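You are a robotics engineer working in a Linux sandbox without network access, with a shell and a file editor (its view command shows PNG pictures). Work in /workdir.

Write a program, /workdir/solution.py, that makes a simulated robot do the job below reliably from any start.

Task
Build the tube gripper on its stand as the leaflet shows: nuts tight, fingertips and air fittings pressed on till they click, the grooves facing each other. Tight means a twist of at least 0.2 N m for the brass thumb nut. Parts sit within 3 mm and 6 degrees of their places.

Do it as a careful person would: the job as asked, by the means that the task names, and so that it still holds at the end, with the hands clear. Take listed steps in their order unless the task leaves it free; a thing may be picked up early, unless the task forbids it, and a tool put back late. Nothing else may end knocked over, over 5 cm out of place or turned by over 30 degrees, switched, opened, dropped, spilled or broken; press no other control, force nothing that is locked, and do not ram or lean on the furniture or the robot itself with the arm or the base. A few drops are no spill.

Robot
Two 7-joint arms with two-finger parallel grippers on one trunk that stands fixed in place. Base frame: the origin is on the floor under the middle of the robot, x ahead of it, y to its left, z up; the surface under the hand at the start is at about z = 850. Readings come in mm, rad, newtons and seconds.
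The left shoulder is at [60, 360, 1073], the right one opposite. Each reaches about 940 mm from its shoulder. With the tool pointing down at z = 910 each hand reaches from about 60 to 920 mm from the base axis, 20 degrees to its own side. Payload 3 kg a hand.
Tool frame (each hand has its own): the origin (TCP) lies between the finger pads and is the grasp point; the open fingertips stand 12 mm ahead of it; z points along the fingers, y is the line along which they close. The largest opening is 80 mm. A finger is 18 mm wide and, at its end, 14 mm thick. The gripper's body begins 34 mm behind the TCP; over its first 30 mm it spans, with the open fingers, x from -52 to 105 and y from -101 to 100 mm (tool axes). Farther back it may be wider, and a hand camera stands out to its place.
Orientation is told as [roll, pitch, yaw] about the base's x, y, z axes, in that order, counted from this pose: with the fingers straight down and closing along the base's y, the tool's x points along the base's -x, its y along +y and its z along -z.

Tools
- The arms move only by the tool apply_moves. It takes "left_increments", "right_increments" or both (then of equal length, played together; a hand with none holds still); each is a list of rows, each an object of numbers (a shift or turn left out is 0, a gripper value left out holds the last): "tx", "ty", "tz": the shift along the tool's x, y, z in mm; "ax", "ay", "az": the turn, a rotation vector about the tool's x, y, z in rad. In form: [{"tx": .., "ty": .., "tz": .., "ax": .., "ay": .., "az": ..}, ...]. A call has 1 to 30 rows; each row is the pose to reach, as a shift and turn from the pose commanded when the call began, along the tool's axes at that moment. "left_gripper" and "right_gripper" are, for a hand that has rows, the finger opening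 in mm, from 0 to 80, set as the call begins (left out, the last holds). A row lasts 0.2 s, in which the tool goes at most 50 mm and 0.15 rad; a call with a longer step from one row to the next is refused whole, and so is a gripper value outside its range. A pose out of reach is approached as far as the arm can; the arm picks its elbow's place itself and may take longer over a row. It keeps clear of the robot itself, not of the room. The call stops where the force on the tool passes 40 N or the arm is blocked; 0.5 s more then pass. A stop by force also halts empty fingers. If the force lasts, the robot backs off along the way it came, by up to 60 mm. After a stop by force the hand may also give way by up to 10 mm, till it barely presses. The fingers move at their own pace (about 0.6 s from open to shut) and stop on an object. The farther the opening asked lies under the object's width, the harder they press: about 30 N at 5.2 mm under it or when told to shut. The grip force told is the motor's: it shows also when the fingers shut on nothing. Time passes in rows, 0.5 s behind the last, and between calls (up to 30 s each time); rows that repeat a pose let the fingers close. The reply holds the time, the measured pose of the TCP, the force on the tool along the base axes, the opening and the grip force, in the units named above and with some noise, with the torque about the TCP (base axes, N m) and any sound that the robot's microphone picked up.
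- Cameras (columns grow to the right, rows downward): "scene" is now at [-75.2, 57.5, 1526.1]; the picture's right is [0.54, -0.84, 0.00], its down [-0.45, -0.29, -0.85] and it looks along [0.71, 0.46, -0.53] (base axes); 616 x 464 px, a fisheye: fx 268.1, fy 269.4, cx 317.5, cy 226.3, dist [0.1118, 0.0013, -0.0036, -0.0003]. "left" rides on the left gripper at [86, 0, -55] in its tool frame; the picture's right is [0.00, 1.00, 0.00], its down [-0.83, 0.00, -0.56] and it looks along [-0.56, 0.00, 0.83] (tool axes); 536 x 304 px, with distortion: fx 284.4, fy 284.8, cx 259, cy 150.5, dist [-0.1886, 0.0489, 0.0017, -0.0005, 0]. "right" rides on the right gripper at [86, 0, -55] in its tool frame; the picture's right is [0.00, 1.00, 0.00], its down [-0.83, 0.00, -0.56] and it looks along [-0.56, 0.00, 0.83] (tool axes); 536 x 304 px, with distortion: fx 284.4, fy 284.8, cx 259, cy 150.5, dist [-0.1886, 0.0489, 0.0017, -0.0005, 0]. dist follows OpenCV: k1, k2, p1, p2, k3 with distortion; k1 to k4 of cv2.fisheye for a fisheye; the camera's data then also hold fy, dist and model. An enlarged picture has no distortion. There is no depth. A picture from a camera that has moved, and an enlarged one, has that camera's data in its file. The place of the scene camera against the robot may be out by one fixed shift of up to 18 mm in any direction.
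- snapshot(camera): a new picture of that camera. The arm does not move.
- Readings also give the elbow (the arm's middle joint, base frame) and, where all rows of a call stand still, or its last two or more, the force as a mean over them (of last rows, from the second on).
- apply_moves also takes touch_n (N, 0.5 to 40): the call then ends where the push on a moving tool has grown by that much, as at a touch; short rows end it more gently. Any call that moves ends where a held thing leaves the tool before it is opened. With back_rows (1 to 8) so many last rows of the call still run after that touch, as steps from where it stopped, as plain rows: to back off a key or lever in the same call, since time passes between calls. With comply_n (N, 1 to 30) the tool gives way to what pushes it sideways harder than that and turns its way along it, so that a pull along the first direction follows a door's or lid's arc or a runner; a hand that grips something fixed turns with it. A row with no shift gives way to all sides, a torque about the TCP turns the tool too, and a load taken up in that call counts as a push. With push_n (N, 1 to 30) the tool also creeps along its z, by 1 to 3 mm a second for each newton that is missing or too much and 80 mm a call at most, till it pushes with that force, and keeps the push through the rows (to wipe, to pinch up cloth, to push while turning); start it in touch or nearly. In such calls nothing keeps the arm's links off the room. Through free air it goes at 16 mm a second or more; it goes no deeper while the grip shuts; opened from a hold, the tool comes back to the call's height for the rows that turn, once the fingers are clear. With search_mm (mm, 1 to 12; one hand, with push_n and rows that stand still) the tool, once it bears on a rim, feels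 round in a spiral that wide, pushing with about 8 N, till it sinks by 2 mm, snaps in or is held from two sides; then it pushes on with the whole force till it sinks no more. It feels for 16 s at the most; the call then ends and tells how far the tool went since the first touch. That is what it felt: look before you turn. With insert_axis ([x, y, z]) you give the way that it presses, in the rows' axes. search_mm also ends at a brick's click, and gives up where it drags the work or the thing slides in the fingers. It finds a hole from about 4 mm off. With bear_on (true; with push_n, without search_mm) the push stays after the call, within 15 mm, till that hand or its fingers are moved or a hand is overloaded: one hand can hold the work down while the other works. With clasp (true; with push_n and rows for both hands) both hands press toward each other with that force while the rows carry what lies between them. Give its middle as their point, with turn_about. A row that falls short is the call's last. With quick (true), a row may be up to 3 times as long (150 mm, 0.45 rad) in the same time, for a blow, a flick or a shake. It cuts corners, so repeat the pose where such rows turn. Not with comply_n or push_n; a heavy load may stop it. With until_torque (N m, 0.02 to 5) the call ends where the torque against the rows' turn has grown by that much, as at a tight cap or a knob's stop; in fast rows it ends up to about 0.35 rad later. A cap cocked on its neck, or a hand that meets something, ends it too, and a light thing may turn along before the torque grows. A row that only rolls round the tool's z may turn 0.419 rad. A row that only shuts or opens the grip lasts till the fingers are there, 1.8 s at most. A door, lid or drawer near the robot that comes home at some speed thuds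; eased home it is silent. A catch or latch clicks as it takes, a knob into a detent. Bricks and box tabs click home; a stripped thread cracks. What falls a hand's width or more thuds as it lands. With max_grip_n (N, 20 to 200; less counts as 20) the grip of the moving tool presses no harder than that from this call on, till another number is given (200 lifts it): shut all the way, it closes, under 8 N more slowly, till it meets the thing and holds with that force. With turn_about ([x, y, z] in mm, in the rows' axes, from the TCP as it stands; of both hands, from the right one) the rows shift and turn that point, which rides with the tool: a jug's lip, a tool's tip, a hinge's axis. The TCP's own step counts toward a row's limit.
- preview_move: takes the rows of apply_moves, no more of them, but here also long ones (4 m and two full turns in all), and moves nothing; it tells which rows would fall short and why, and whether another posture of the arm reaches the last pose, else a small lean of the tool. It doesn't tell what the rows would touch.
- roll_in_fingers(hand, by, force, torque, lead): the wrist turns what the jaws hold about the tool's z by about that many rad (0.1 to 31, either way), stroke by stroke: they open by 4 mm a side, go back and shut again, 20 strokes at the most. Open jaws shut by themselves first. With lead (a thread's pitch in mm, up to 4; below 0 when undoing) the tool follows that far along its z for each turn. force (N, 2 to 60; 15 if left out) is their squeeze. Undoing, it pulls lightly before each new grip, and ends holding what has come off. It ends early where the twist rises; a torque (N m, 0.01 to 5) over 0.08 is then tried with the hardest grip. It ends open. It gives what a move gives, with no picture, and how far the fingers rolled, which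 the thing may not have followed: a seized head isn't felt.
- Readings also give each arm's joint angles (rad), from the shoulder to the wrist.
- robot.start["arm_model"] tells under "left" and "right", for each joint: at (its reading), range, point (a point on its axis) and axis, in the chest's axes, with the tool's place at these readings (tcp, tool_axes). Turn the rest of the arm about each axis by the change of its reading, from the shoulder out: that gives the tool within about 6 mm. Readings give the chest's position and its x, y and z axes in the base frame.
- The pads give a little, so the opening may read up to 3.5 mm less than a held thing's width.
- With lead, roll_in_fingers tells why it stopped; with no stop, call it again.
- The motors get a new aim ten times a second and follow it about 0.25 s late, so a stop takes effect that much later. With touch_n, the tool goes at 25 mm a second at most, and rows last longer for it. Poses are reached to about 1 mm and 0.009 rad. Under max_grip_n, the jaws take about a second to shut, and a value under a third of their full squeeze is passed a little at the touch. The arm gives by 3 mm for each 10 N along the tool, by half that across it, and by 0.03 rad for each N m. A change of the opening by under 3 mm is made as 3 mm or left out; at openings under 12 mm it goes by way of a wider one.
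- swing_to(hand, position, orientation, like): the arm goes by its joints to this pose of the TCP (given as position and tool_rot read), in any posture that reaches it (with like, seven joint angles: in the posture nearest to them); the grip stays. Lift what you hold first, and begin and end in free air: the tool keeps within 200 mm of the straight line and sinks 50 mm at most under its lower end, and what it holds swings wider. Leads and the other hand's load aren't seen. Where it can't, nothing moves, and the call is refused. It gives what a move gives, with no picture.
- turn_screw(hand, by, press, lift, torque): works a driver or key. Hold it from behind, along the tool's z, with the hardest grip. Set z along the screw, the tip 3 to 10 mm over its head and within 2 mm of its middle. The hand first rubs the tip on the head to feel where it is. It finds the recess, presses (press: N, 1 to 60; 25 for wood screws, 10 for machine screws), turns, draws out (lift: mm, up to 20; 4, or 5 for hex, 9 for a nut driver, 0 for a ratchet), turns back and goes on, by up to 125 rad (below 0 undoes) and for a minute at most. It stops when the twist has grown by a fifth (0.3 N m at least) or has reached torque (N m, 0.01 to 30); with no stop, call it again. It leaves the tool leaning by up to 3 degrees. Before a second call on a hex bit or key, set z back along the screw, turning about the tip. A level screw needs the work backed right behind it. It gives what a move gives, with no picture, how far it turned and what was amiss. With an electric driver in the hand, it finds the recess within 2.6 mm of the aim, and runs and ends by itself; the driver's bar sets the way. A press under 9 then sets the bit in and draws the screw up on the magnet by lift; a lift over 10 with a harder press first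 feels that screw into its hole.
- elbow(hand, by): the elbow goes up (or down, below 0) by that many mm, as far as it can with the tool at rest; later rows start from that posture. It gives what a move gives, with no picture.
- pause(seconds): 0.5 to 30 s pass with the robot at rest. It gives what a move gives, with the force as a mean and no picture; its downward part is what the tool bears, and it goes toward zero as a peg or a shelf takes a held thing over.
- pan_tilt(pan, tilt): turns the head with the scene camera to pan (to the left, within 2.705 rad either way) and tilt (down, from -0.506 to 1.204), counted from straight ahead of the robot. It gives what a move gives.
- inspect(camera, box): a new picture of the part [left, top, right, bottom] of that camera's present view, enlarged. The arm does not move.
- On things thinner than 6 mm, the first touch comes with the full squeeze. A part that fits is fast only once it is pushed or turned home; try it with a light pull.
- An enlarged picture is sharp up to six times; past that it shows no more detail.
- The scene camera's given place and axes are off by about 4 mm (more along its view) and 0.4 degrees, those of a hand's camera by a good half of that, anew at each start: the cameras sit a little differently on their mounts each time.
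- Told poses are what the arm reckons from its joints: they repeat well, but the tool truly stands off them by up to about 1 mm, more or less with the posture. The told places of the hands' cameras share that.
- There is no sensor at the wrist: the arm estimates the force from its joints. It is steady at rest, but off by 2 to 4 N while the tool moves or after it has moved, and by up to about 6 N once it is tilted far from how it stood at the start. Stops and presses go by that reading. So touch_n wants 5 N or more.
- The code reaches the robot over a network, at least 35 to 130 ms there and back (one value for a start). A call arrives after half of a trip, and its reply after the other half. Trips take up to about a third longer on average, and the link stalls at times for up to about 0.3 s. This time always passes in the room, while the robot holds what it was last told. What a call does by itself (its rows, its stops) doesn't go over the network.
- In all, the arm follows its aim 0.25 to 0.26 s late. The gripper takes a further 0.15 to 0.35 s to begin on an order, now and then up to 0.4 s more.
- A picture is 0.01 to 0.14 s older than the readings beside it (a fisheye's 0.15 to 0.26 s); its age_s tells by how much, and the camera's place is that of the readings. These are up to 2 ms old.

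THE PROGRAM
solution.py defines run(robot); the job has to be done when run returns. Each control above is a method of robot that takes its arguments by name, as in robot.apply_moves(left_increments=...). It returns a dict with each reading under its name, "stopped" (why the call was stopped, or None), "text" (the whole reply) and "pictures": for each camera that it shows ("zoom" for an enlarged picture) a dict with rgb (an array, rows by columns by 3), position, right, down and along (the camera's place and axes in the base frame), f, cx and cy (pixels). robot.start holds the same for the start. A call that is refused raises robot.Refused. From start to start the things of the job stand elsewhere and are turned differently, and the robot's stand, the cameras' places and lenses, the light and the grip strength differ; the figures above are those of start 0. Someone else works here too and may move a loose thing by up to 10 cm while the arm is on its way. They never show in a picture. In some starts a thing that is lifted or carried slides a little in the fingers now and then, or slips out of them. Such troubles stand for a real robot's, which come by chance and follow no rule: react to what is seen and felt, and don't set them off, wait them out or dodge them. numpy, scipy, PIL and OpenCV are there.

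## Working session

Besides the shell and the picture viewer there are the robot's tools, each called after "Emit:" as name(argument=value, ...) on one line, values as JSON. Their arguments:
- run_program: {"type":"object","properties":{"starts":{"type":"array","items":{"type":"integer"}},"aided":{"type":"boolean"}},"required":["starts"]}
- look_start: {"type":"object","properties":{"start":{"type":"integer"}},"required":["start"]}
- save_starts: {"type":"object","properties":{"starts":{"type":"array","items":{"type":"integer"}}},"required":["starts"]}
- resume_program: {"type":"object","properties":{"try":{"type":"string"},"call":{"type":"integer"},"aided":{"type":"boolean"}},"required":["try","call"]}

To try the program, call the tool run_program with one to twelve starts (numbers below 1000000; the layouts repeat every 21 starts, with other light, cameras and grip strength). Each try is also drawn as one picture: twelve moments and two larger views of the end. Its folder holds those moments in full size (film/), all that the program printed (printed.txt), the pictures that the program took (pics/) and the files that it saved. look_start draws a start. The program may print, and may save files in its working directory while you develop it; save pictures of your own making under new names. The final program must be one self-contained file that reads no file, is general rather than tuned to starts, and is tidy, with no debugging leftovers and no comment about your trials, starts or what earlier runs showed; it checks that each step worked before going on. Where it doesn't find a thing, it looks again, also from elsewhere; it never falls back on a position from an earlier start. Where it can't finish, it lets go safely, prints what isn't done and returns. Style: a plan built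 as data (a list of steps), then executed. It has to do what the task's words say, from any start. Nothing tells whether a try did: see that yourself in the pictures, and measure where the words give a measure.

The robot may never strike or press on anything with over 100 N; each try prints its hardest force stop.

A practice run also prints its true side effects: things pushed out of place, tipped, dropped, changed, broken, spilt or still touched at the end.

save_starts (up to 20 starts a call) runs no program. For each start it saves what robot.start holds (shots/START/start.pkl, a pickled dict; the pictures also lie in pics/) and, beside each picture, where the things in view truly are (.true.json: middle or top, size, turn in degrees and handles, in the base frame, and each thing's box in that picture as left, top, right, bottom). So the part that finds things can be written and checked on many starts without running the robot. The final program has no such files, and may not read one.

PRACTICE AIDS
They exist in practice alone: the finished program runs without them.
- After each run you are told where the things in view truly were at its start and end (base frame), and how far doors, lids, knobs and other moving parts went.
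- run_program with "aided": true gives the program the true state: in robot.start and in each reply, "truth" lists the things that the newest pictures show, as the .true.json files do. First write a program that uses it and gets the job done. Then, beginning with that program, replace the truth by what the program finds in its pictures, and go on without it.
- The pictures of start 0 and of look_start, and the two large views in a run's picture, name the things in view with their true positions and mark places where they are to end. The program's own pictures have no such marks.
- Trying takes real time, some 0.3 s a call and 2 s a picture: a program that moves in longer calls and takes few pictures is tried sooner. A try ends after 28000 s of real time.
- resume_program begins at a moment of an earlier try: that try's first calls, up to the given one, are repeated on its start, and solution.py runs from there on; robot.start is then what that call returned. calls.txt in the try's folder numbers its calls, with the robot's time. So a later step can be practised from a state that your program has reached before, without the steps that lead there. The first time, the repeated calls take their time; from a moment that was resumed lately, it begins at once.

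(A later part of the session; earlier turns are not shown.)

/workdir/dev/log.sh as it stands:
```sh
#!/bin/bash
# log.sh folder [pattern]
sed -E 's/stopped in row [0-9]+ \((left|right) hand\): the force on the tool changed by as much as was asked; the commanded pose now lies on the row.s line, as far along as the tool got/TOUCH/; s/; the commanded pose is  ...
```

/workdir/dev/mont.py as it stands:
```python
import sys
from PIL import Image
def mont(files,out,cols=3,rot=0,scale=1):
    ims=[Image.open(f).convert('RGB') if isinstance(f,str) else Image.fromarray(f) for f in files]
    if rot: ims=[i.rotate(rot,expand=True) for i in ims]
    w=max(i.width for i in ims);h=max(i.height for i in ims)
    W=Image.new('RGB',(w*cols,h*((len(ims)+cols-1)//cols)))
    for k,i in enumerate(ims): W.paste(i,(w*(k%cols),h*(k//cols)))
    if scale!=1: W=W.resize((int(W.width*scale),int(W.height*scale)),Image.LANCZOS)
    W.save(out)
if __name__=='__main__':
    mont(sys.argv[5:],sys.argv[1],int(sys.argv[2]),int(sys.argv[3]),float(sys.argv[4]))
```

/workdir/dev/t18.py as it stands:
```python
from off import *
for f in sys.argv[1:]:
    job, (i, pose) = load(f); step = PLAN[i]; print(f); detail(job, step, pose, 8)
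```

```bash
cd /workdir && cat src/70_scout.py; cat dev/hooks.py; cat dev/e.sh dev/odd.sh
```

```text
# ---------------------------------------------------------------- getting about and looking

class Stuck(Exception):
    """The job cannot go on."""


class Blocked(Stuck):
    """An arm did not get where it was sent."""


class Astray(Exception):
    """The part is not where it should be; the argument is where it was last."""


def on_board(pose):
    """The pose set level on the board."""
    return frame((*pose[:2, 3], BOARD), heading(pose[:2, 0]) * Z_AXIS)


def check_hold(arm):
    if not arm.holding:
        raise Astray(arm.pose[:3, 3])


class Workplace:
    """The two arms and what they know of the bench; built is the stand with all that is on it, and work is its pose."""

    def __init__(self, robot):
        self.robot, self.terrain = robot, Terrain()
        self.arms = [Arm(robot, "left"), Arm(robot, "right")]
        self.board, self.work, self.built = None, None, STAND.shape
        self.scans, self.surveys, self.work_lost = [], 0, True

    def park(self, arm):
        if not arm.at(arm.home, 30):
            self.cross(arm, arm.home)

    def travel(self, arm, target, load=NOTHING, jaws=None):
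        """Bring the hand, with the load's points in it, down on the target, while the other arm keeps out of the way."""
        for other in self.arms:
            if other is not arm:
                self.park(other)
        self.cross(arm, target, load, jaws)

    def cross(self, arm, target, load=NOTHING, jaws=None):
        """Go to the target directly or, failing that, by way of the arm's home."""
        for stations in ([target], [arm.home, target]):
            if all(self.hop(arm, station, load, jaws) for station in stations):
                return
            say('by way of home')  # dev
        arm.misses += [target] * 3
        raise Blocked("found no clear way for the arm")

    def hop(self, arm, target, load, jaws):
        """Go up, across and down to the target; tells whether the hand got there."""
        route = find_route(arm, self.terrain, arm.pose, target, load)
        if route is None:
            return False
        for leg, options in ((route[:1], {}), (route[1:], {}), (target[None], {"touch_n": 15})):
            stopped = None if len(leg) == 1 and arm.at(leg[0], 3) else arm.follow(leg, 25, jaws=jaws, **options)
            if len(load):
                check_hold(arm)
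            wrist = arm.chain.wrist(arm.joints[None])[0] + (target - arm.pose)[:3, 3]
            if stopped or not arm.at(leg[-1], 8) or (len(leg) > 1 and self.terrain.above(wrist, 45) < 75):
                say('HOP', stopped, (arm.pose - leg[-1])[:3, 3], turn_of(inv(arm.pose) @ leg[-1]), arm.joints, arm.chain.solve(leg[-1:])[0][0])  # dev
                return False
        if jaws is not None and abs(arm.gap - jaws) > 2:
            arm.jaws(jaws)
        if target is arm.home:
            with suppress(self.robot.Refused):
                arm.go_home()
        return True

    def map_ground(self, built=None):
        """Make the terrain's ground of the board and the work, as it is built by now unless told otherwise."""
        self.terrain.build([thing for thing in ((BOARD_SHAPE, self.board), (built or self.built, self.work)) if thing[1] is not None])

    def look(self, arm, point, radius):
        """A picture of a loose part, which the work may hide in places."""
        view = arm.look(point, radius)
        if self.work is not None:
            view.blinds += self.built.solids_at(self.work)
        return view

    def scan(self, arm, targets, base, lowest=0):
        """Map what is round each target (point, radius) from the hand's pose and two more, base mm off; gives each target's views."""
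        post = arm.pose
        shots = [[arm.look(*target) for target in targets]]
        for way in (CAMERA[:3, 0], 0.8 * CAMERA[:3, 1]):
            arm.follow([post @ frame(base * way)])
            shots.append([arm.look(*target) for target in targets])
        for views in zip(*shots):
            height = views[0].eye[2] - TABLE
            points, colours = cloud_of(views, 0.45 * height, 3 * height)
            self.terrain.add(points[points[:, 2] > lowest], colours[points[:, 2] > lowest])
        return list(zip(*shots))

    def rescan(self, arm, spot, radius, base):
        """Replace what is known of the low things round the spot."""
        old = len(self.terrain.points)
        views = self.scan(arm, [(spot, radius)], base)[0]
        points = self.terrain.points
        stale = (np.arange(len(points)) < old) & (points[:, 2] < TABLE + 80) & (norm(points[:, :2] - spot[:2], axis=1) < 1.5 * radius)
        stale[stale] = np.all([view.shows(points[stale]) for view in views], 0)
        self.terrain.forget(stale)
        self.scans.append(views)

    def prepare(self):
        for arm in self.arms:
            arm.go_home()
        for arm in self.arms:
            for turn in (0.5, -0.5, 0):
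                if arm.calibrate():
                    break
                arm.follow([arm.home @ spin(Z_AXIS, turn)])
        self.board = self.spot_board()
        self.survey()
        self.find_work()

    def spot_board(self):
        """The kit's board, roughly, as the head's camera sees it."""
        for pan in (0.15, -0.15, 0.45):
            self.robot.pan_tilt(pan=pan, tilt=0.66)
            view = View(self.robot.inspect(camera="scene", box=[188, 126, 448, 326])["pictures"]["zoom"])
            grey = np.median(view.image, axis=(0, 1))
            green = ndimage.binary_opening(coloured(view.image * grey.mean() / grey, "green"), iterations=2)
            labels = ndimage.label(ndimage.binary_dilation(green, iterations=14))[0] * green
            if green.any():
                patch = np.argwhere(labels == np.bincount(labels[green]).argmax())[:, ::-1]
                corners = cv2.boxPoints(cv2.minAreaRect(np.float32(view.on_level(patch, BOARD)[:, :2])))
                short, long = sorted(np.diff(corners[:3], axis=0), key=norm)
                say('board', corners.mean(0), norm(short), norm(long))  # dev
                if abs(norm(short) - 250) < 50 and abs(norm(long) - 620) < 60:
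                    across = long * np.sign(long[1])
                    return frame((*corners.mean(0), BOARD), (heading(across) - np.pi / 2) * Z_AXIS)
        raise Stuck("did not find the kit's board")

    def survey(self):
        """Map the whole bench round the board, each time from somewhat other places."""
        self.terrain.forget(np.ones(len(self.terrain.points), bool))
        views, aside = [], (0, 70, -70)[self.surveys % 3]
        self.surveys += 1
        for y, x, slant in ((520, -350, -0.3), (170, -350, -0.3), (110, -200, 0.1), (320, -200, 0.1),
                            (-520, -350, -0.3), (-170, -350, -0.3), (-110, -200, 0.1), (-320, -200, 0.1)):
            arm, post = self.arms[int(y < 0)], from_reading((0, 0, 0), (0, slant, 0))
            post[:3, 3] = put(self.board, (x, y + aside, 345)) - put(post, CAMERA[:3, 3])
            while strain(arm, post[None], self.terrain)[0] > 1 and post[0, 3] > 350:
                post[:3, 3] += 20 * unit(arm.home[:3, 3] - post[:3, 3])
            with suppress(Blocked):
                self.travel(arm, post, jaws=80)
                if slant < 0:
                    self.scan(arm, [(put(self.board, (0, y, 0)), 500)], 60, TABLE + 45)
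                else:
                    targets = [(put(self.board, (x, y, 0)), radius) for x, radius in ((-130, 115), (90, 150))]
                    views += [some[0] for some in self.scan(arm, targets, 60)]
        if not views:
            raise Stuck("could not look over the bench")
        self.scans = [views]
        self.board = refine(BOARD_SHAPE, self.board, views, (20, 20, 0.01, 1e-4, 1e-4, 0.1), (25, 18, 12, 8, 5, 3, 2, 1.5)).pose
        self.map_ground()
        say('survey', self.board[:3, 3], np.degrees(heading(self.board[:3, 0])), len(self.terrain.points))  # dev
        keep('terrain', self)  # dev

    def points_on(self, shape, pose, within):
        """Which of the seen points lie on the shape at that pose."""
        near = norm(self.terrain.points - put(pose, shape.middle), axis=1) < shape.radius + within
        near[near] = depth_in(put(inv(pose), self.terrain.points[near]), shape.solids) > -within
        return near

    def likely_spots(self, kind):
        """Where the latest pictures seem to show a part of that kind, with the merit of each."""
        ranked, radius, points, loose = [], kind.shape.radius, self.terrain.points, self.terrain.loose()
        for spot in self.terrain.candidates(kind, (np.abs(put(inv(self.board), points)[:, :2]) < (360, 540)).all(1)):
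            ring = spot + 0.6 * radius * circle(4)
            scans = [[view for view in views if view.shows(ring).sum() > 2] for views in self.scans]
            if any(scans):
                views = [views for views in scans if views][-1][:3]
                fit = kind.recognise(views, spot, 0.7 * radius + 3, self.terrain.levels(spot, radius)[:1], False)
                middle = put(fit.pose, kind.shape.middle)
                about = loose & (norm(points[:, :2] - middle[:2], axis=1) < 1.3 * radius)
                alone = (self.points_on(kind.shape, fit.pose, 6)[about].sum() + 1) / (about.sum() + 1)
                ranked.append((fit.share * fit.hue * (0.4 + 0.6 * alone), middle if fit.share * fit.hue > 0.45 else spot))
        say('likely', kind.name, [(round(float(m), 2), p[:2].round().tolist()) for m, p in sorted(ranked, key=lambda e: -e[0])[:4]])  # dev
        return ranked

    def approach(self, spot, radius, distance, margin):
        """Bring the nearest arm that can see the spot to its first viewpoint; gives that arm and its second viewpoint, or None."""
        for arm in sorted(self.arms, key=lambda arm: norm(arm.chain.shoulder - spot)):
            posts = viewpoints(arm, self.terrain, spot, radius, distance, margin)
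            if posts is not None:
                self.travel(arm, posts[0], jaws=80)
                return arm, posts[1]
        say('no viewpoints', spot)  # dev
        return None, None

    def remap(self, spot):
        """Map the surroundings of the spot anew."""
        arm = self.approach(spot, 25, 340, 45)[0]
        if arm is not None:
            self.rescan(arm, spot, 150, 45)

    def examine(self, kind, spot):
        """Look closely at the spot from two sides and map it anew; the pose of the part of that kind there, or None."""
        shape, span = kind.shape, 0.3 * kind.shape.radius + 10
        arm, other_side = self.approach(spot, shape.radius, 175 + 1.3 * shape.radius, WIDE)
        if arm is None:
            return None
        views = [self.look(arm, spot, shape.radius + span)]
        self.rescan(arm, spot, shape.radius + 60, 25)
        self.travel(arm, other_side)
        views.append(self.look(arm, spot, shape.radius + span))
        floors = self.terrain.levels(spot, shape.radius)
        fit = kind.recognise(views, spot, span, floors, True)
        show('examine ' + arm.side, kind, fit, views)  # dev
        built_in = self.work is not None and depth_in(put(inv(self.work) @ fit.pose, shape.middle), self.built.solids) > -3
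        if fit.share * fit.hue < 0.55 or built_in:
            arm.misses.append(other_side)
            return None
        self.terrain.forget(self.points_on(shape, fit.pose, max(6, shape.radius / 7)))
        drop = min(floors - put(fit.pose, shape.corners)[:, 2].min(), key=abs)
        return moved(fit.pose, drop * (abs(drop) < 3.5) * Z_AXIS)

    def sightings(self, kind, hint):
        """Poses of loose parts of that kind: sought at the hint, then wherever pictures suggest one, then after a new survey."""
        def promise(merit, spot):
            return merit * (1.5 if hint is not None and norm(spot - hint) < 150 else 1) - 0.5 * sum(norm(spot - other) < 15 for other in tried)

        tried = []
        for attempt, least in enumerate((0.1, 0.0, -0.5)):
            if attempt:
                self.survey()
            for _ in range(5):
                options = [(1, hint)] if hint is not None and not tried else self.likely_spots(kind)
                merit, spot = max(options, key=lambda option: promise(*option), default=(-1, None))
                if spot is None or promise(merit, spot) < least:
                    break
                tried.append(spot)
                pose = self.examine(kind, spot)
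                if pose is not None:
                    yield pose
                elif merit > 0.5:
                    self.remap(spot)
        raise Stuck(f"found no {kind.name} that a hand could take")

    def find_work(self):
        """Find the stand, with all that is on it; till then, what was known of it counts as seen points."""
        hint = put(self.board if self.work is None else self.work, self.built.middle * (0, 0, 1))
        if self.work is not None:
            points = put(self.work, self.built.points)
            self.terrain.add(points, np.full_like(points, 255))
        self.work = None
        self.map_ground()
        self.work, self.work_lost = on_board(next(self.sightings(replace(STAND, shape=self.built), hint))), False
        self.map_ground()
# development hooks, appended to the program in development builds only
import pickle, time, os, sys, resource
np.set_printoptions(precision=2, suppress=True, linewidth=200)
cv2.setNumThreads(1)
DEV = dict(calls=0, time=0.0, truth={}, shots=0, t0=time.process_time())
SKIP = ()
LOG = sys.stdout if 'OFFLINE' in globals() else open('log.txt', 'w')
class Counted:
    def __init__(self, robot): self.real, self.start, self.Refused = robot, robot.start, robot.Refused
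    def __getattr__(self, name):
        if name.startswith('__') or name == 'real': raise AttributeError(name)
        def call(**k):
            DEV['calls'] += 1
            r = getattr(self.real, name)(**k)
            DEV['time'] = r.get('time', DEV['time'])
            if r.get('truth'): DEV['truth'] = r['truth']
            for line in r.get('text', '').split('\n'):
                if line.startswith(('sound', 'heard', 'microphone')): say('SOUND', line, repr(r.get('heard')))
            return r
        return call
    def __reduce__(self): return (type(None), ())
def say(*a):
    print('%4d %5.0fs' % (DEV['calls'], DEV['time']), *[round(float(x), 2) if isinstance(x, (float, np.floating)) else x for x in a], flush=True, file=LOG)
def overlay(shape, pose, v, size=300):
    P, _, sh = shape.outline(put(inv(pose), v.eye)); P = put(pose, P[sh]); u = v.pixels(P[v.shows(P)])
    im = np.clip(v.image, 0, 255).astype(np.uint8).copy()
    for a in u: cv2.circle(im, tuple(np.round(a * 16).astype(int).tolist()), 12, (255, 0, 255), -1, cv2.LINE_AA, 4)
    return np.ascontiguousarray(im[:304, :536][::-1, ::-1])
def show(what, kind, fit, views, prior=None):
    mid = put(fit.pose, kind.shape.middle)
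    txt = '%s %s share %.2f score %.0f col %.2f at %s up %s low %.1f' % (what, kind.name, fit.share, fit.score, fit.colour, mid.round(1), fit.pose[2, :3], put(fit.pose, kind.shape.corners)[:, 2].min())
    if prior is not None: txt += ' d %s %s deg' % (mid - put(prior, kind.shape.middle), np.degrees(turn_of(fit.pose @ inv(prior))).round(1))
    say(txt + ('' if fit.sure else ' UNSURE'))
    os.makedirs('fits', exist_ok=True)
    ims = [cv2.copyMakeBorder(i, 0, 304 - i.shape[0], 0, 536 - i.shape[1], 0) for i in (overlay(kind.shape, fit.pose, v) for v in views)]
    im = np.hstack(ims); cv2.putText(im, '%d %s %.2f' % (DEV['calls'], what, fit.share), (4, 16), 0, .55, (255, 255, 0), 1)
    cv2.imwrite('fits/%04d_%s.jpg' % (DEV['calls'], what.split()[0]), im[..., ::-1])
    if KEEP_VIEWS:
        small = [(v.pose, v.focal, v.centre, v.image, v.blinds) for v in views]
        pickle.dump((what, kind.name, fit.pose, prior, small, kind.shape if kind.name == STAND.name else None), open('fits/%04d_%s.pkl' % (DEV['calls'], what.split()[0]), 'wb'), protocol=4) if kind.name != STAND.name else None
KEEP_VIEWS = True
def show_move(kind, move):
    a, b = move.source @ move.grasp, move.target @ move.grasp
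    ang = lambda T: np.degrees([np.arccos(min(1, -T[2, 2])) * np.sign(T[2, 0] + 1e-6), heading(-T[:3, 0])]).round()
    say('move', move.arm.side, 'final' if move.final else 'rest', 'width', move.width, 'tcp in part', move.grasp[:3, 3].round(1), 'pick', ang(a), 'put', ang(b), 'to', move.target[:3, 3].round(), 'up', move.target[2, :3],
        'cpu %.0f mem %d' % (time.process_time() - DEV['t0'], resource.getrusage(0).ru_maxrss / 1024))
def keep(name, job):
    H = job.terrain.heights(); im = cv2.applyColorMap(np.clip((H - 850) * 1.5, 0, 255).astype(np.uint8), cv2.COLORMAP_TURBO)[::-1, ::-1]
    cv2.imwrite('%s_%04d.png' % (name, DEV['calls']), im)
def state_of(job):
    return dict(board=job.board, work=job.work, built=vars(job.built), surveys=job.surveys, points=job.terrain.points.astype(np.float32), colours=job.terrain.colours.astype(np.float32),
                scans=[[(v.pose, v.focal, v.centre, v.image, v.blinds) for v in vs] for vs in job.scans[:1] + job.scans[1:][-1:]],
                arms=[dict(chain=vars(a.chain), lens=a.lens, offset=a.offset, correction=a.correction, home=a.home, side=a.side, reading={k: v for k, v in a.reading.items() if k != 'pictures'}) for a in job.arms])
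def view_from(t):
    v = View.__new__(View); v.pose, v.focal, v.centre, im, v.blinds = t; v.image = im; v.size = np.array(im.shape[1::-1]); return v
def job_from(S, robot):
    job = Job.__new__(Job); job.robot = robot; job.terrain = Terrain(); job.terrain.add(S['points'], S['colours'])
    job.board, job.work, job.surveys = S['board'], S['work'], S['surveys']; job.built = Shape(1); vars(job.built).update(S['built'])
    job.work_lost = False; job.scans = [[view_from(t) for t in vs] for vs in S['scans']]; job.arms = []
    for A in S['arms']:
        a = Arm.__new__(Arm); vars(a).update(A); a.clicked = False; a.misses = []; a.chain = Chain.__new__(Chain); vars(a.chain).update(A["chain"]); a.chain.low[3] = Chain.BENT_ELBOW; a.robot = robot; job.arms.append(a)
    job.map_ground(); return job
def checkpoint(job, what, *a):
    if not CHECKPOINTS: return
    if what == 'nomove': a = ([s.place is a[0].place for s in PLAN].index(True), a[1])
    if what == 'over':
        step, move, held, home = a
        a = (PLAN.index(step), dict(vars(move), arm=job.arms.index(move.arm)), held, home)
    os.makedirs('state', exist_ok=True)
    pickle.dump((what, a, state_of(job)), open('state/%04d_%s.pkl' % (DEV['calls'], what), 'wb'))
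CHECKPOINTS = True
def dev_do(job, step):
    try: job.do(step)
    except Stuck as e:
        say('FAILED', step.name, e); print('FAILED', step.name, e); checkpoint(job, 'stuck'); job.clear_off()
#!/bin/bash
# runs an edit script from stdin with sub/span at hand
cd /workdir/dev && { echo 'from ed import *'; cat; } | python -
#!/bin/bash
for d in /workdir/runs/$1_start*; do n=$(basename $d); echo "## $n"; W=${W:-130} /workdir/dev/log.sh $n "ASTRAY|UNSURE|PUT BACK|HOP|by way|NO MOVE|BLOCKED|thud|survey|FAILED|Stopped|no viewp|blocked|hardest|dragged|crack" | awk '!/survey/ || c++' | head -${N:-25}; done
```

```bash
cd /workdir && ls runs | tail -20; N=30 W=170 dev/odd.sh 026; cat dev/off.py
```

```text
024_start0
024_start10
024_start11
024_start12
024_start13
024_start14
024_start15
024_start8
025_start0
025_start10
025_start11
025_start14
025_start16
025_start17
026_start14
026_start18
026_start19
026_start2
026_start4
026_start6
## 026_start14
 119 131s examine left thumb nut 0.30 score -14 col 0.02 at [729.5 49. 865.3] up [0.9 -0.01 -0.44] low 850.4 UNSURE
 170 194s NO MOVE
 174 209s dragged [-58.4 -24.19 0. ] None
 733 1060s in hand fingertip 0.51 score 11 at [638.3 174.4 997.8] up [0.01 -0. 1. ] low 986.6 d [0.67 0.74 -0.8 ] [0.5 -0. -0.2] deg UNSURE
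 773 1113s in hand air fitting 0.46 score 5 col 0.79 at [410.5 0.6 874.1] up [-1. 0. 0.] low 867.1 d [-0.28 0.75 1.08] [0.2 0. -0.1] deg UNSURE
## 026_start18
 128 145s HOP None [142.78 -147.17 33.28] [0.15 -0. -1.54] [0.12 1.16 0.45 0.1 -0.53 1.94 -1.15] [-0.08 0.2 -0.02 1.77 0.02 1.27 0.15]
 128 145s by way of home
 131 148s HOP None [373.7 -197.63 -81.02] [0.05 -0.09 -1.27] [0.11 1.15 0.49 0.11 -0.56 1.95 -1.14] [-0.2 -0.58 -0.07 2.3 -0.04 1.42 -0.26]
 131 148s by way of home
 131 148s BLOCKED
 132 150s HOP None [124.64 -199.16 38.12] [0.04 -0. -0.48] [0.1 1.16 0.61 0.1 -0.68 1.96 -1.13] [-0.13 0.24 -0.04 1.71 -0.08 1.25 -0.92]
 132 150s by way of home
 135 153s HOP None [371. -193.83 -75.92] [0.05 -0.09 -1.25] [0.1 1.15 0.68 0.11 -0.75 1.97 -1.12] [-0.2 -0.58 -0.07 2.3 -0.04 1.42 -0.26]
 135 153s by way of home
 135 153s BLOCKED
 137 156s HOP None [95.93 -99.42 44.68] [0.25 -0.01 -2.49] [0.08 1.15 0.79 0.12 -0.85 1.97 -1.06] [-0.05 0.27 -0.01 1.68 0.1 1.22 1.22]
 137 156s by way of home
 140 158s HOP None [367.6 -189.93 -70.92] [0.05 -0.09 -1.19] [0.08 1.15 0.88 0.11 -0.93 1.99 -1.05] [-0.2 -0.58 -0.07 2.3 -0.04 1.42 -0.26]
 140 158s by way of home
 140 158s BLOCKED
 141 160s HOP None [64.45 -204.7 47.72] [-0.07 0. 0.63] [0.07 1.15 0.98 0.11 -1.03 1.99 -1.06] [-0.14 0.37 -0.04 1.55 -0.08 1.18 -1.97]
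 141 160s by way of home
 143 162s HOP None [365.4 -184.33 -65.82] [0.04 -0.1 -1.19] [0.07 1.15 1.05 0.1 -1.1 2. -1.06] [-0.2 -0.58 -0.07 2.3 -0.04 1.42 -0.26]
 143 162s by way of home
 143 162s BLOCKED
 144 164s HOP None [22.2 -157.65 53.43] [-0.18 0.02 1.62] [0.04 1.15 1.14 0.13 -1.18 2.01 -1.11] [-0.1 0.45 -0.02 1.45 -0. 1.15 -3. ]
 144 164s by way of home
 146 166s HOP None [364.4 -177.63 -61.02] [0.04 -0.1 -1.24] [0.05 1.14 1.14 0.12 -1.18 2.02 -1.11] [-0.2 -0.58 -0.07 2.3 -0.04 1.42 -0.26]
 146 166s by way of home
 146 166s BLOCKED
 147 168s HOP None [204.19 -174.86 98.36] [-0.14 -0.42 -0.96] [0.05 1.15 1.23 0.11 -1.26 2.02 -1.1 ] [-0.17 -0.14 -0.06 2.41 0.28 0.58 -0.71]
 147 168s by way of home
 148 169s HOP None [362.5 -175.83 -59.82] [0.04 -0.1 -1.23] [0.05 1.15 1.22 0.1 -1.26 2.03 -1.11] [-0.2 -0.58 -0.07 2.3 -0.04 1.42 -0.26]
 148 169s by way of home
 148 169s BLOCKED
## 026_start19
 179 222s NO MOVE
 306 421s ASTRAY (array([705.13, 36.24, 957.43]),)
 320 445s examine left thumb nut 0.30 score -14 col 0.76 at [718.8 23.6 866.6] up [0.51 0.04 0.86] low 856.1 UNSURE
 797 1137s ASTRAY (array([677.35, -26.71, 925.44]),)
 811 1161s examine right fingertip 0.06 score -60 col 0.05 at [679.5 -36. 867.9] up [-0.18 0.71 -0.68] low 851.6 UNSURE
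## 026_start2
 175 233s in hand finger 0.51 score 16 at [684.9 103.2 979. ] up [0.01 0. 1. ] low 951.8 d [0.11 -0.02 0.05] [-0.6 -0.4 0. ] deg UNSURE
 185 249s in hand finger 0.53 score 19 at [684.9 104.1 979.5] up [0.01 -0. 1. ] low 952.1 d [0.32 -0.14 0.3 ] [-0.9 0.4 -0.1] deg UNSURE
 193 264s seat finger 0.29 score -19 at [685.1 103.1 948.5] up [-0.03 0.01 1. ] low 920.7 d [-0. 0.05 -0.51] [1.5 -0.6 -0. ] deg UNSURE
 193 264s ASTRAY (array([685.03, 100.09, 947.87]),)
 196 270s seat finger 0.23 score -55 at [686.2 103.6 950.7] up [0.01 -0.03 1. ] low 923.3 d [-0.02 0.03 1.91] [-0.4 1.5 -0.5] deg UNSURE
 198 275s seat finger 0.18 score -58 at [683.5 103.3 946.5] up [-0.02 -0.02 1. ] low 918.8 d [-0.05 0.1 -2.14] [1.1 1. -1.3] deg UNSURE
 941 1490s PUT BACK
 941 1490s by way of home
 944 1498s by way of home
 944 1498s BLOCKED
 944 1498s FAILED left jaw sensor found no clear way for the arm
FAILED left jaw sensor found no clear way for the arm
## 026_start4
 137 167s ASTRAY (array([632.81, 247.32, 930. ]),)
 163 206s in hand gripper body 0.37 score -22 at [598.7 52.6 934.5] up [-0.01 -0. 1. ] low 901.0 d [-0.16 0.12 -4.74] [0.5 0. 0.2] deg UNSURE
 174 223s in hand gripper body 0.53 score 94 at [598.9 53.2 933.5] up [-0.01 -0.01 1. ] low 899.8 d [-0.06 -0.01 -5.61] [0.4 1. 0.2] deg UNSURE
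 185 238s in hand gripper body 0.38 score -15 col 0.88 at [600.1 53.6 935.3] up [-0.01 -0.01 1. ] low 900.9 d [0.3 0.37 -4.5 ] [1. 0.8 0.2] deg UNSURE
 188 247s PUT BACK
 193 256s in hand gripper body 0.45 score 37 at [649.4 242.1 902.1] up [-0.01 -0.01 1. ] low 867.9 d [0.23 -0.23 -5.13] [-1.1 -0.6 -0.2] deg UNSURE
## 026_start6
 316 466s nut thumb nut 0.51 score 15 at [681.2 -98.9 944.5] up [0. 0. 1.] low 936.5 d [0.52 0.66 -1.29] [-0.1 -0.1 0. ] deg UNSURE
 317 468s ASTRAY (array([681.64, -98.31, 938.22]),)
 792 1194s NO MOVE
 799 1211s dragged [-19.56 19.56 0. ] None
 810 1224s NO MOVE
 815 1238s dragged [-10.58 25.55 0. ] None
 826 1252s NO MOVE
 831 1266s dragged [0. 27.66 0. ] None
 842 1279s examine right air fitting 0.39 score -1 col 0.01 at [547.8 -150. 870.6] up [0.48 -0.1 0.87] low 856.9 UNSURE
 931 1377s survey [660.2 -38.23 859. ] 0.13 107811
1041 1574s ASTRAY (array([593.27, -347.97, 927.64]),)
1051 1585s examine right jaw sensor 0.40 score 0 col 0.65 at [585.9 -367.6 863.8] up [1. -0.01 -0.09] low 855.6 UNSURE
import sys, pickle, numpy as np
OFFLINE = True
exec(compile(open('/workdir/solution.py').read(), 'solution.py', 'exec'))
def load(path):
    what, a, S = pickle.load(open('/workdir/runs/' + path, 'rb'))
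    return job_from(S, None), a
KINDS = {k.name: k for k in (BODY, FINGER_KIND, NUT, TIP, FITTING, SENSOR)}
def loadfit(path):
    what, name, pose, prior, small, _ = pickle.load(open('/workdir/runs/' + path, 'rb'))
    return KINDS[name], pose, prior, [view_from(t) for t in small]
def pr(kind, f, tag=''):
    print(tag, 'share %.2f score %.0f col %.2f' % (f.share, f.score, f.colour), put(f.pose, kind.shape.middle).round(1), f.pose[2, :3], 'low %.1f' % put(f.pose, kind.shape.corners)[:, 2].min(), 'yaw %.1f' % np.degrees(heading(f.pose[:3, 0])))
def why(job, step, pose):
    kind = step.kind; G, W, D = kind.grasps; place = job.work @ step.place
    for name, poses, lean, skew in (('take', kind.alike(pose), STEEPEST, .5), ('seat', moved(kind.alike(place), kind.proud * Z_AXIS), kind.lean, .05)):
        c = hand_costs(job.arms, job.terrain, kind, poses, lean, skew)
        for arm, ca in zip(job.arms, c):
            i, j = np.nonzero(np.isfinite(ca)); T = poses[i] @ G[j]
            ang = sorted({(int(round(np.degrees(heading(-t[:3, 0])) / 15) * 15), int(round(np.degrees(np.arccos(min(1, -t[2, 2])) * np.sign(t[2, 0] + 1e-6)) / 5) * 5)) for t in T})
            by = {}
            for h, s in ang: by.setdefault(h, []).append(s)
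            print(name, arm.side, len(i), 'min %.1f' % ca.min(), {h: (s[0], s[-1]) for h, s in by.items()} if len(by) < 12 else 'many')
def plan(job, step, pose, early=False):
    spots = job.terrain.free_spots(put(job.board, (-205, 0, 0)) * (1, 0, 1), step.kind.shape.radius)
    m = choose_move(job.arms, job.terrain, step.kind, pose, job.work @ step.place, islice(spots, 3), early)
    print('none') if m is None else show_move(step.kind, m)
    return m
def detail(job, step, pose, n=14, lean=1.3):
    kind = step.kind; G, W, D = kind.grasps; S = kind.alike(pose); t = job.terrain
    T = (S[:, None] @ G).reshape(-1, 4, 4); Wd = np.tile(W, len(S))
    ok = (-T[:, 2, 2] > np.cos(lean)) & (np.abs(T[:, 2, 1]) < .5); T, Wd = T[ok], Wd[ok]
    f = np.concatenate([t.above(put(T[i:i+200], FINGERS + Wd[i:i+200, None, None] * SPREAD), TIGHT) - TIGHT / 2 for i in range(0, len(T), 200)])
    h = np.concatenate([t.above(put(T[i:i+200], HAND), TIGHT + 7) - (TIGHT + 7) / 2 for i in range(0, len(T), 200)])
    for arm in job.arms:
        keep = np.argsort(-np.minimum(f, h))[:600]
        ang, room = arm.chain.solve(T[keep]); wr = t.above(arm.chain.wrist(ang), 45)
        print(arm.side); c = 0; seen = set()
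        for k, a, r, w in zip(keep, ang, room, wr):
            key = (int(round(np.degrees(heading(-T[k][:3, 0])))), int(round(np.degrees(np.arccos(min(1, -T[k][2, 2])) * np.sign(T[k][2, 0] + 1e-6)))))
            if r < 0 or key in seen: continue
            seen.add(key); c += 1
            print('  head/slant', key, 'w', Wd[k], 'tcp', T[k][:3, 3].round(), 'fingers %.1f hand %.1f room %.2f wrist %.0f' % (f[k], h[k], r, w), a)
            if c >= n: break
```

```bash
cd /workdir && W=190 dev/log.sh 026_start6 | awk '$1>=770 && $1<=1000' | head -70; ls runs/026_start6/state runs/026_start6 | head -60
```

```text
 771 1161s touch left TOUCH [0.36 -0.35 -1.28] slant 11.46 heading 180.0 3.9
 772 1162s push [-0.1 0. -0.1] [-1.0, -0.7, 6.0] None
 773 1164s push [0.3 -0.1 -0.2] [-1.7, -0.1, 9.1] None
 774 1165s push [0.4 -0.1 -0.2] [-2.0, -0.7, 12.2] None
 775 1166s push [0.2 -0.1 -0.2] [-1.2, -0.2, 15.3] None
 776 1167s push [0.4 -0.5 -0.2] [-1.8, 1.3, 18.6] None
 777 1169s push [0.8 -0.7 -0.4] [-1.8, 1.8, 21.5] None
 778 1170s SOUND heard: snap 'snap'
 778 1170s push [0.5 -0.5 -1.1] [-5.0, 3.0, 24.4] snap
 779 1171s ===== left air fitting
 779 1171s likely air fitting [(0.65, [571.0, -155.0]), (0.0, [920.0, 377.0])]
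 792 1194s examine right air fitting 0.83 score 49 col 0.82 at [568.8 -154.1 866.2] up [0.99 -0.14 -0.01] low 859.2
 792 1194s NO MOVE
 798 1208s touch right TOUCH [0.52 -0.23 -2.05] slant 0.0 heading 90.0 2.8
 799 1211s dragged [-19.56 19.56 0. ] None
 810 1224s examine right air fitting 0.85 score 49 col 0.83 at [558.7 -154.2 866.1] up [0.99 -0.15 -0.01] low 859.1
 810 1224s NO MOVE
 814 1235s touch right TOUCH [0.33 0.34 -1.49] slant 0.0 heading 90.0 1.0
 815 1238s dragged [-10.58 25.55 0. ] None
 826 1252s examine right air fitting 0.87 score 53 col 0.83 at [549.7 -153.8 866.1] up [1. -0.02 -0.01] low 859.0
 826 1252s NO MOVE
 830 1263s touch right TOUCH [0.49 -0.32 -2.1 ] slant 0.0 heading 90.0 1.9
 831 1266s dragged [0. 27.66 0. ] None
 842 1279s examine right air fitting 0.39 score -1 col 0.01 at [547.8 -150. 870.6] up [0.48 -0.1 0.87] low 856.9 UNSURE
 850 1290s likely air fitting [(0.31, [636.0, -59.0]), (0.0, [920.0, 377.0])]
 860 1303s examine right air fitting 0.62 score 20 col 0.70 at [639.9 -59. 902.4] up [0.02 -0.01 1. ] low 888.3
 860 1303s likely air fitting [(0.0, [920.0, 377.0])]
 899 1349s swung left [-0.2 -0.58 -0.08 2.3 -0.04 1.42 -0.26]
 931 1377s survey [660.2 -38.23 859. ] 0.13 107811
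 931 1377s likely air fitting [(0.49, [632.0, -48.0]), (0.46, [550.0, -150.0]), (0.01, [864.0, -106.0]), (0.01, [655.0, -36.0])]
 941 1392s examine right air fitting 0.82 score 48 col 0.89 at [550.1 -153.4 866. ] up [1. 0. -0.02] low 858.7
 941 1392s move left rest width 14 tcp in part [9. 0. 17.2] pick [4. -88.] put [5. 45.] to [464. 10. 858.] up [1. 0. 0.] cpu 86 mem 225
 947 1411s pregrasp air fitting 0.62 score 24 col 0.85 at [549.7 -151.5 866.2] up [1. 0. -0.02] low 859.0 d [-0.39 1.96 0. ] [0. -0. -3.3] deg
 952 1417s descent None [0.13 0.2 0.17] gap 12.5 14
 956 1426s in hand air fitting 0.81 score 34 col 0.78 at [454.1 0.9 872.3] up [1. -0.01 0.01] low 865.2 d [-0.09 0.37 -0.7 ] [-0.4 0.4 -0.2] deg
 964 1441s swung left [-0.2 -0.58 -0.08 2.3 -0.04 1.43 -0.26]
 975 1457s examine right air fitting 0.82 score 48 col 0.84 at [453.9 -1.5 858.3] up [1. -0. -0.02] low 851.1
 975 1457s move left final width 14 tcp in part [-8.8 0. 24.8] pick [51. -134.] put [-40. -0.] to [641. -20. 884.] up [0. 0. 1.] cpu 89 mem 225
 980 1470s swung right [-0.2 -0.58 -0.08 2.3 -0.04 1.42 -0.25]
 984 1479s pregrasp air fitting 0.85 score 51 col 0.72 at [454.6 -0.3 858.2] up [-1. -0. -0.02] low 851.0 d [0.71 1.15 -0. ] [0.1 -0.1 0.1] deg
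 989 1486s descent None [0.19 0.3 -0.32] gap 12.3 14
 993 1494s work 0.73 score 469 at [670.3 -37.8 922.9] up [-0. -0. 1.] low 859.5 d [0.34 0.23 0.46] [0. 0. 0.2] deg
 995 1495s in hand air fitting 0.81 score 40 col 0.72 at [641. -19.7 918.4] up [-0.01 -0.01 1. ] low 904.4 d [0.52 0.03 -0.08] [-0.1 0.5 -0. ] deg
 995 1495s room 3.78
 999 1501s lower None [-0.43 -0.46 1.15] [2.4, -2.0, 9.9]
runs/026_start6:
calls.txt
film
film.png
fits
log.txt
pics
printed.txt
solution.py
state
terrain_0079.png
terrain_0931.png

runs/026_start6/state:
0089_step.pkl
0127_step.pkl
0150_step.pkl
0180_over.pkl
0184_step.pkl
0212_over.pkl
0217_step.pkl
0249_over.pkl
0253_step.pkl
0283_over.pkl
0452_step.pkl
0481_over.pkl
0619_step.pkl
0646_over.pkl
0662_step.pkl
0715_over.pkl
0729_step.pkl
0759_over.pkl
0779_step.pkl
0792_nomove.pkl
0810_nomove.pkl
0826_nomove.pkl
0998_over.pkl
1017_step.pkl
1119_over.pkl
1123_step.pkl
1160_over.pkl
```

```bash
cd /workdir/dev && cat t17.py; python t17.py 026_start6/state/0792_nomove.pkl; python t18.py 026_start6/state/0792_nomove.pkl; python mont.py /tmp/a.png 1 0 1 ../runs/026_start6/fits/0792_examine.jpg ../runs/026_start6/fits/0826_examine.jpg ../runs/026_start6/fits/0842_examine.jpg
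```

```text
from off import *
import sys
def tmap(job, c, name, r=260):
    H = job.terrain.heights(); i, j = job.terrain.cells(np.array(c[:2], float)); n = int(r / 1.5)
    im = cv2.applyColorMap(np.clip((H - 850) * 1.5, 0, 255).astype(np.uint8), cv2.COLORMAP_TURBO)
    cv2.circle(im, (int(j), int(i)), 3, (255, 255, 255), -1)
    im = cv2.copyMakeBorder(im, n, n, n, n, 0)[i:i + 2 * n, j:j + 2 * n][::-1, ::-1]
    return cv2.resize(im, None, fx=1.5, fy=1.5, interpolation=cv2.INTER_NEAREST)
if __name__ == '__main__':
    ims = []
    for f in sys.argv[1:]:
        job, (i, pose) = load(f); step = PLAN[i]
        print(f, step.name, pose[:3, 3], pose[2, :3], np.degrees(heading(pose[:3, 0])), 'work', job.work[:3, 3], np.degrees(heading(job.work[:3, 0])))
        why(job, step, pose)
        ims.append(tmap(job, pose[:3, 3], f))
    cv2.imwrite('/tmp/m.png', np.hstack(ims))
026_start6/state/0792_nomove.pkl left air fitting [ 569.59 -168.11  866.21] [ 0.99 -0.14 -0.01] 7.56038764445497 work [669.98 -38.07 858.33] -90.30248703646876
take left 482 min 0.1 {-180: (-25, 55), -90: (0, 25), 0: (-10, 30)}
take right 509 min 0.1 {-180: (-25, 55), -90: (5, 40), 0: (-10, 30), 90: (-25, 0)}
seat left 95 min 1.8 {-150: (50, 50), -15: (-35, -30), 0: (-35, -25), 150: (25, 25), 165: (25, 40), 180: (5, 50)}
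seat right 109 min 1.8 {-30: (-35, -30), -15: (-35, -30), 0: (-35, -25), 150: (25, 50), 165: (25, 50), 180: (5, 50)}
026_start6/state/0792_nomove.pkl
left
  head/slant (-87, 4) w 14 tcp [ 569. -150.  876.] fingers 3.2 hand 28.3 room 0.77 wrist 228 [ 0.7   0.79  0.13  1.39 -0.17  1.03 -0.63]
  head/slant (-87, -1) w 14 tcp [ 569. -150.  875.] fingers 3.1 hand 18.7 room 0.85 wrist 222 [ 0.67  0.75  0.14  1.47 -0.11  0.91 -0.67]
  head/slant (3, 1) w 28 tcp [ 562. -154.  875.] fingers 2.9 hand 33.9 room 0.86 wrist 222 [ 0.68  0.75  0.15  1.48 -0.12  0.91  0.91]
  head/slant (-177, 1) w 28 tcp [ 562. -154.  875.] fingers 2.9 hand 33.9 room 0.86 wrist 222 [ 0.68  0.75  0.15  1.48 -0.12  0.91 -2.23]
  head/slant (-87, 9) w 14 tcp [ 569. -151.  876.] fingers 2.9 hand 29.0 room 0.67 wrist 233 [ 0.72  0.84  0.12  1.29 -0.22  1.15 -0.6 ]
  head/slant (-177, -5) w 28 tcp [ 563. -154.  876.] fingers 2.8 hand 32.7 room 0.79 wrist 227 [ 0.67  0.78  0.15  1.41 -0.04  1.01 -2.29]
  head/slant (3, 5) w 28 tcp [ 563. -154.  876.] fingers 2.8 hand 32.7 room 0.79 wrist 227 [ 0.67  0.78  0.15  1.41 -0.04  1.01  0.85]
  head/slant (3, 10) w 28 tcp [ 563. -154.  876.] fingers 2.6 hand 31.1 room 0.70 wrist 231 [0.66 0.82 0.15 1.32 0.03 1.11 0.8 ]
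right
  head/slant (-87, 4) w 14 tcp [ 569. -150.  876.] fingers 3.2 hand 28.3 room 0.25 wrist 216 [0.29 0.3  0.09 2.24 0.08 0.58 1.82]
  head/slant (93, -4) w 14 tcp [ 569. -150.  876.] fingers 3.2 hand 28.3 room 0.80 wrist 216 [ 0.29  0.3   0.09  2.24  0.08  0.58 -1.32]
  head/slant (93, 1) w 14 tcp [ 569. -150.  875.] fingers 3.1 hand 18.7 room 0.82 wrist 223 [ 0.3   0.31  0.09  2.22 -0.06  0.62 -1.19]
  head/slant (-87, -1) w 14 tcp [ 569. -150.  875.] fingers 3.1 hand 18.7 room 0.12 wrist 223 [ 0.3   0.31  0.09  2.22 -0.06  0.62  1.96]
  head/slant (3, 1) w 28 tcp [ 562. -154.  875.] fingers 2.9 hand 33.9 room 0.79 wrist 224 [ 0.3   0.29  0.09  2.25 -0.06  0.61  0.38]
  head/slant (-177, 1) w 28 tcp [ 562. -154.  875.] fingers 2.9 hand 33.9 room 0.79 wrist 224 [ 0.3   0.29  0.09  2.25 -0.06  0.61 -2.76]
  head/slant (93, -9) w 14 tcp [ 569. -151.  876.] fingers 2.9 hand 29.0 room 0.78 wrist 208 [ 0.27  0.3   0.1   2.25  0.24  0.56 -1.46]
  head/slant (-87, 9) w 14 tcp [ 569. -151.  876.] fingers 2.9 hand 29.0 room 0.40 wrist 208 [0.27 0.3  0.1  2.25 0.24 0.56 1.68]
```

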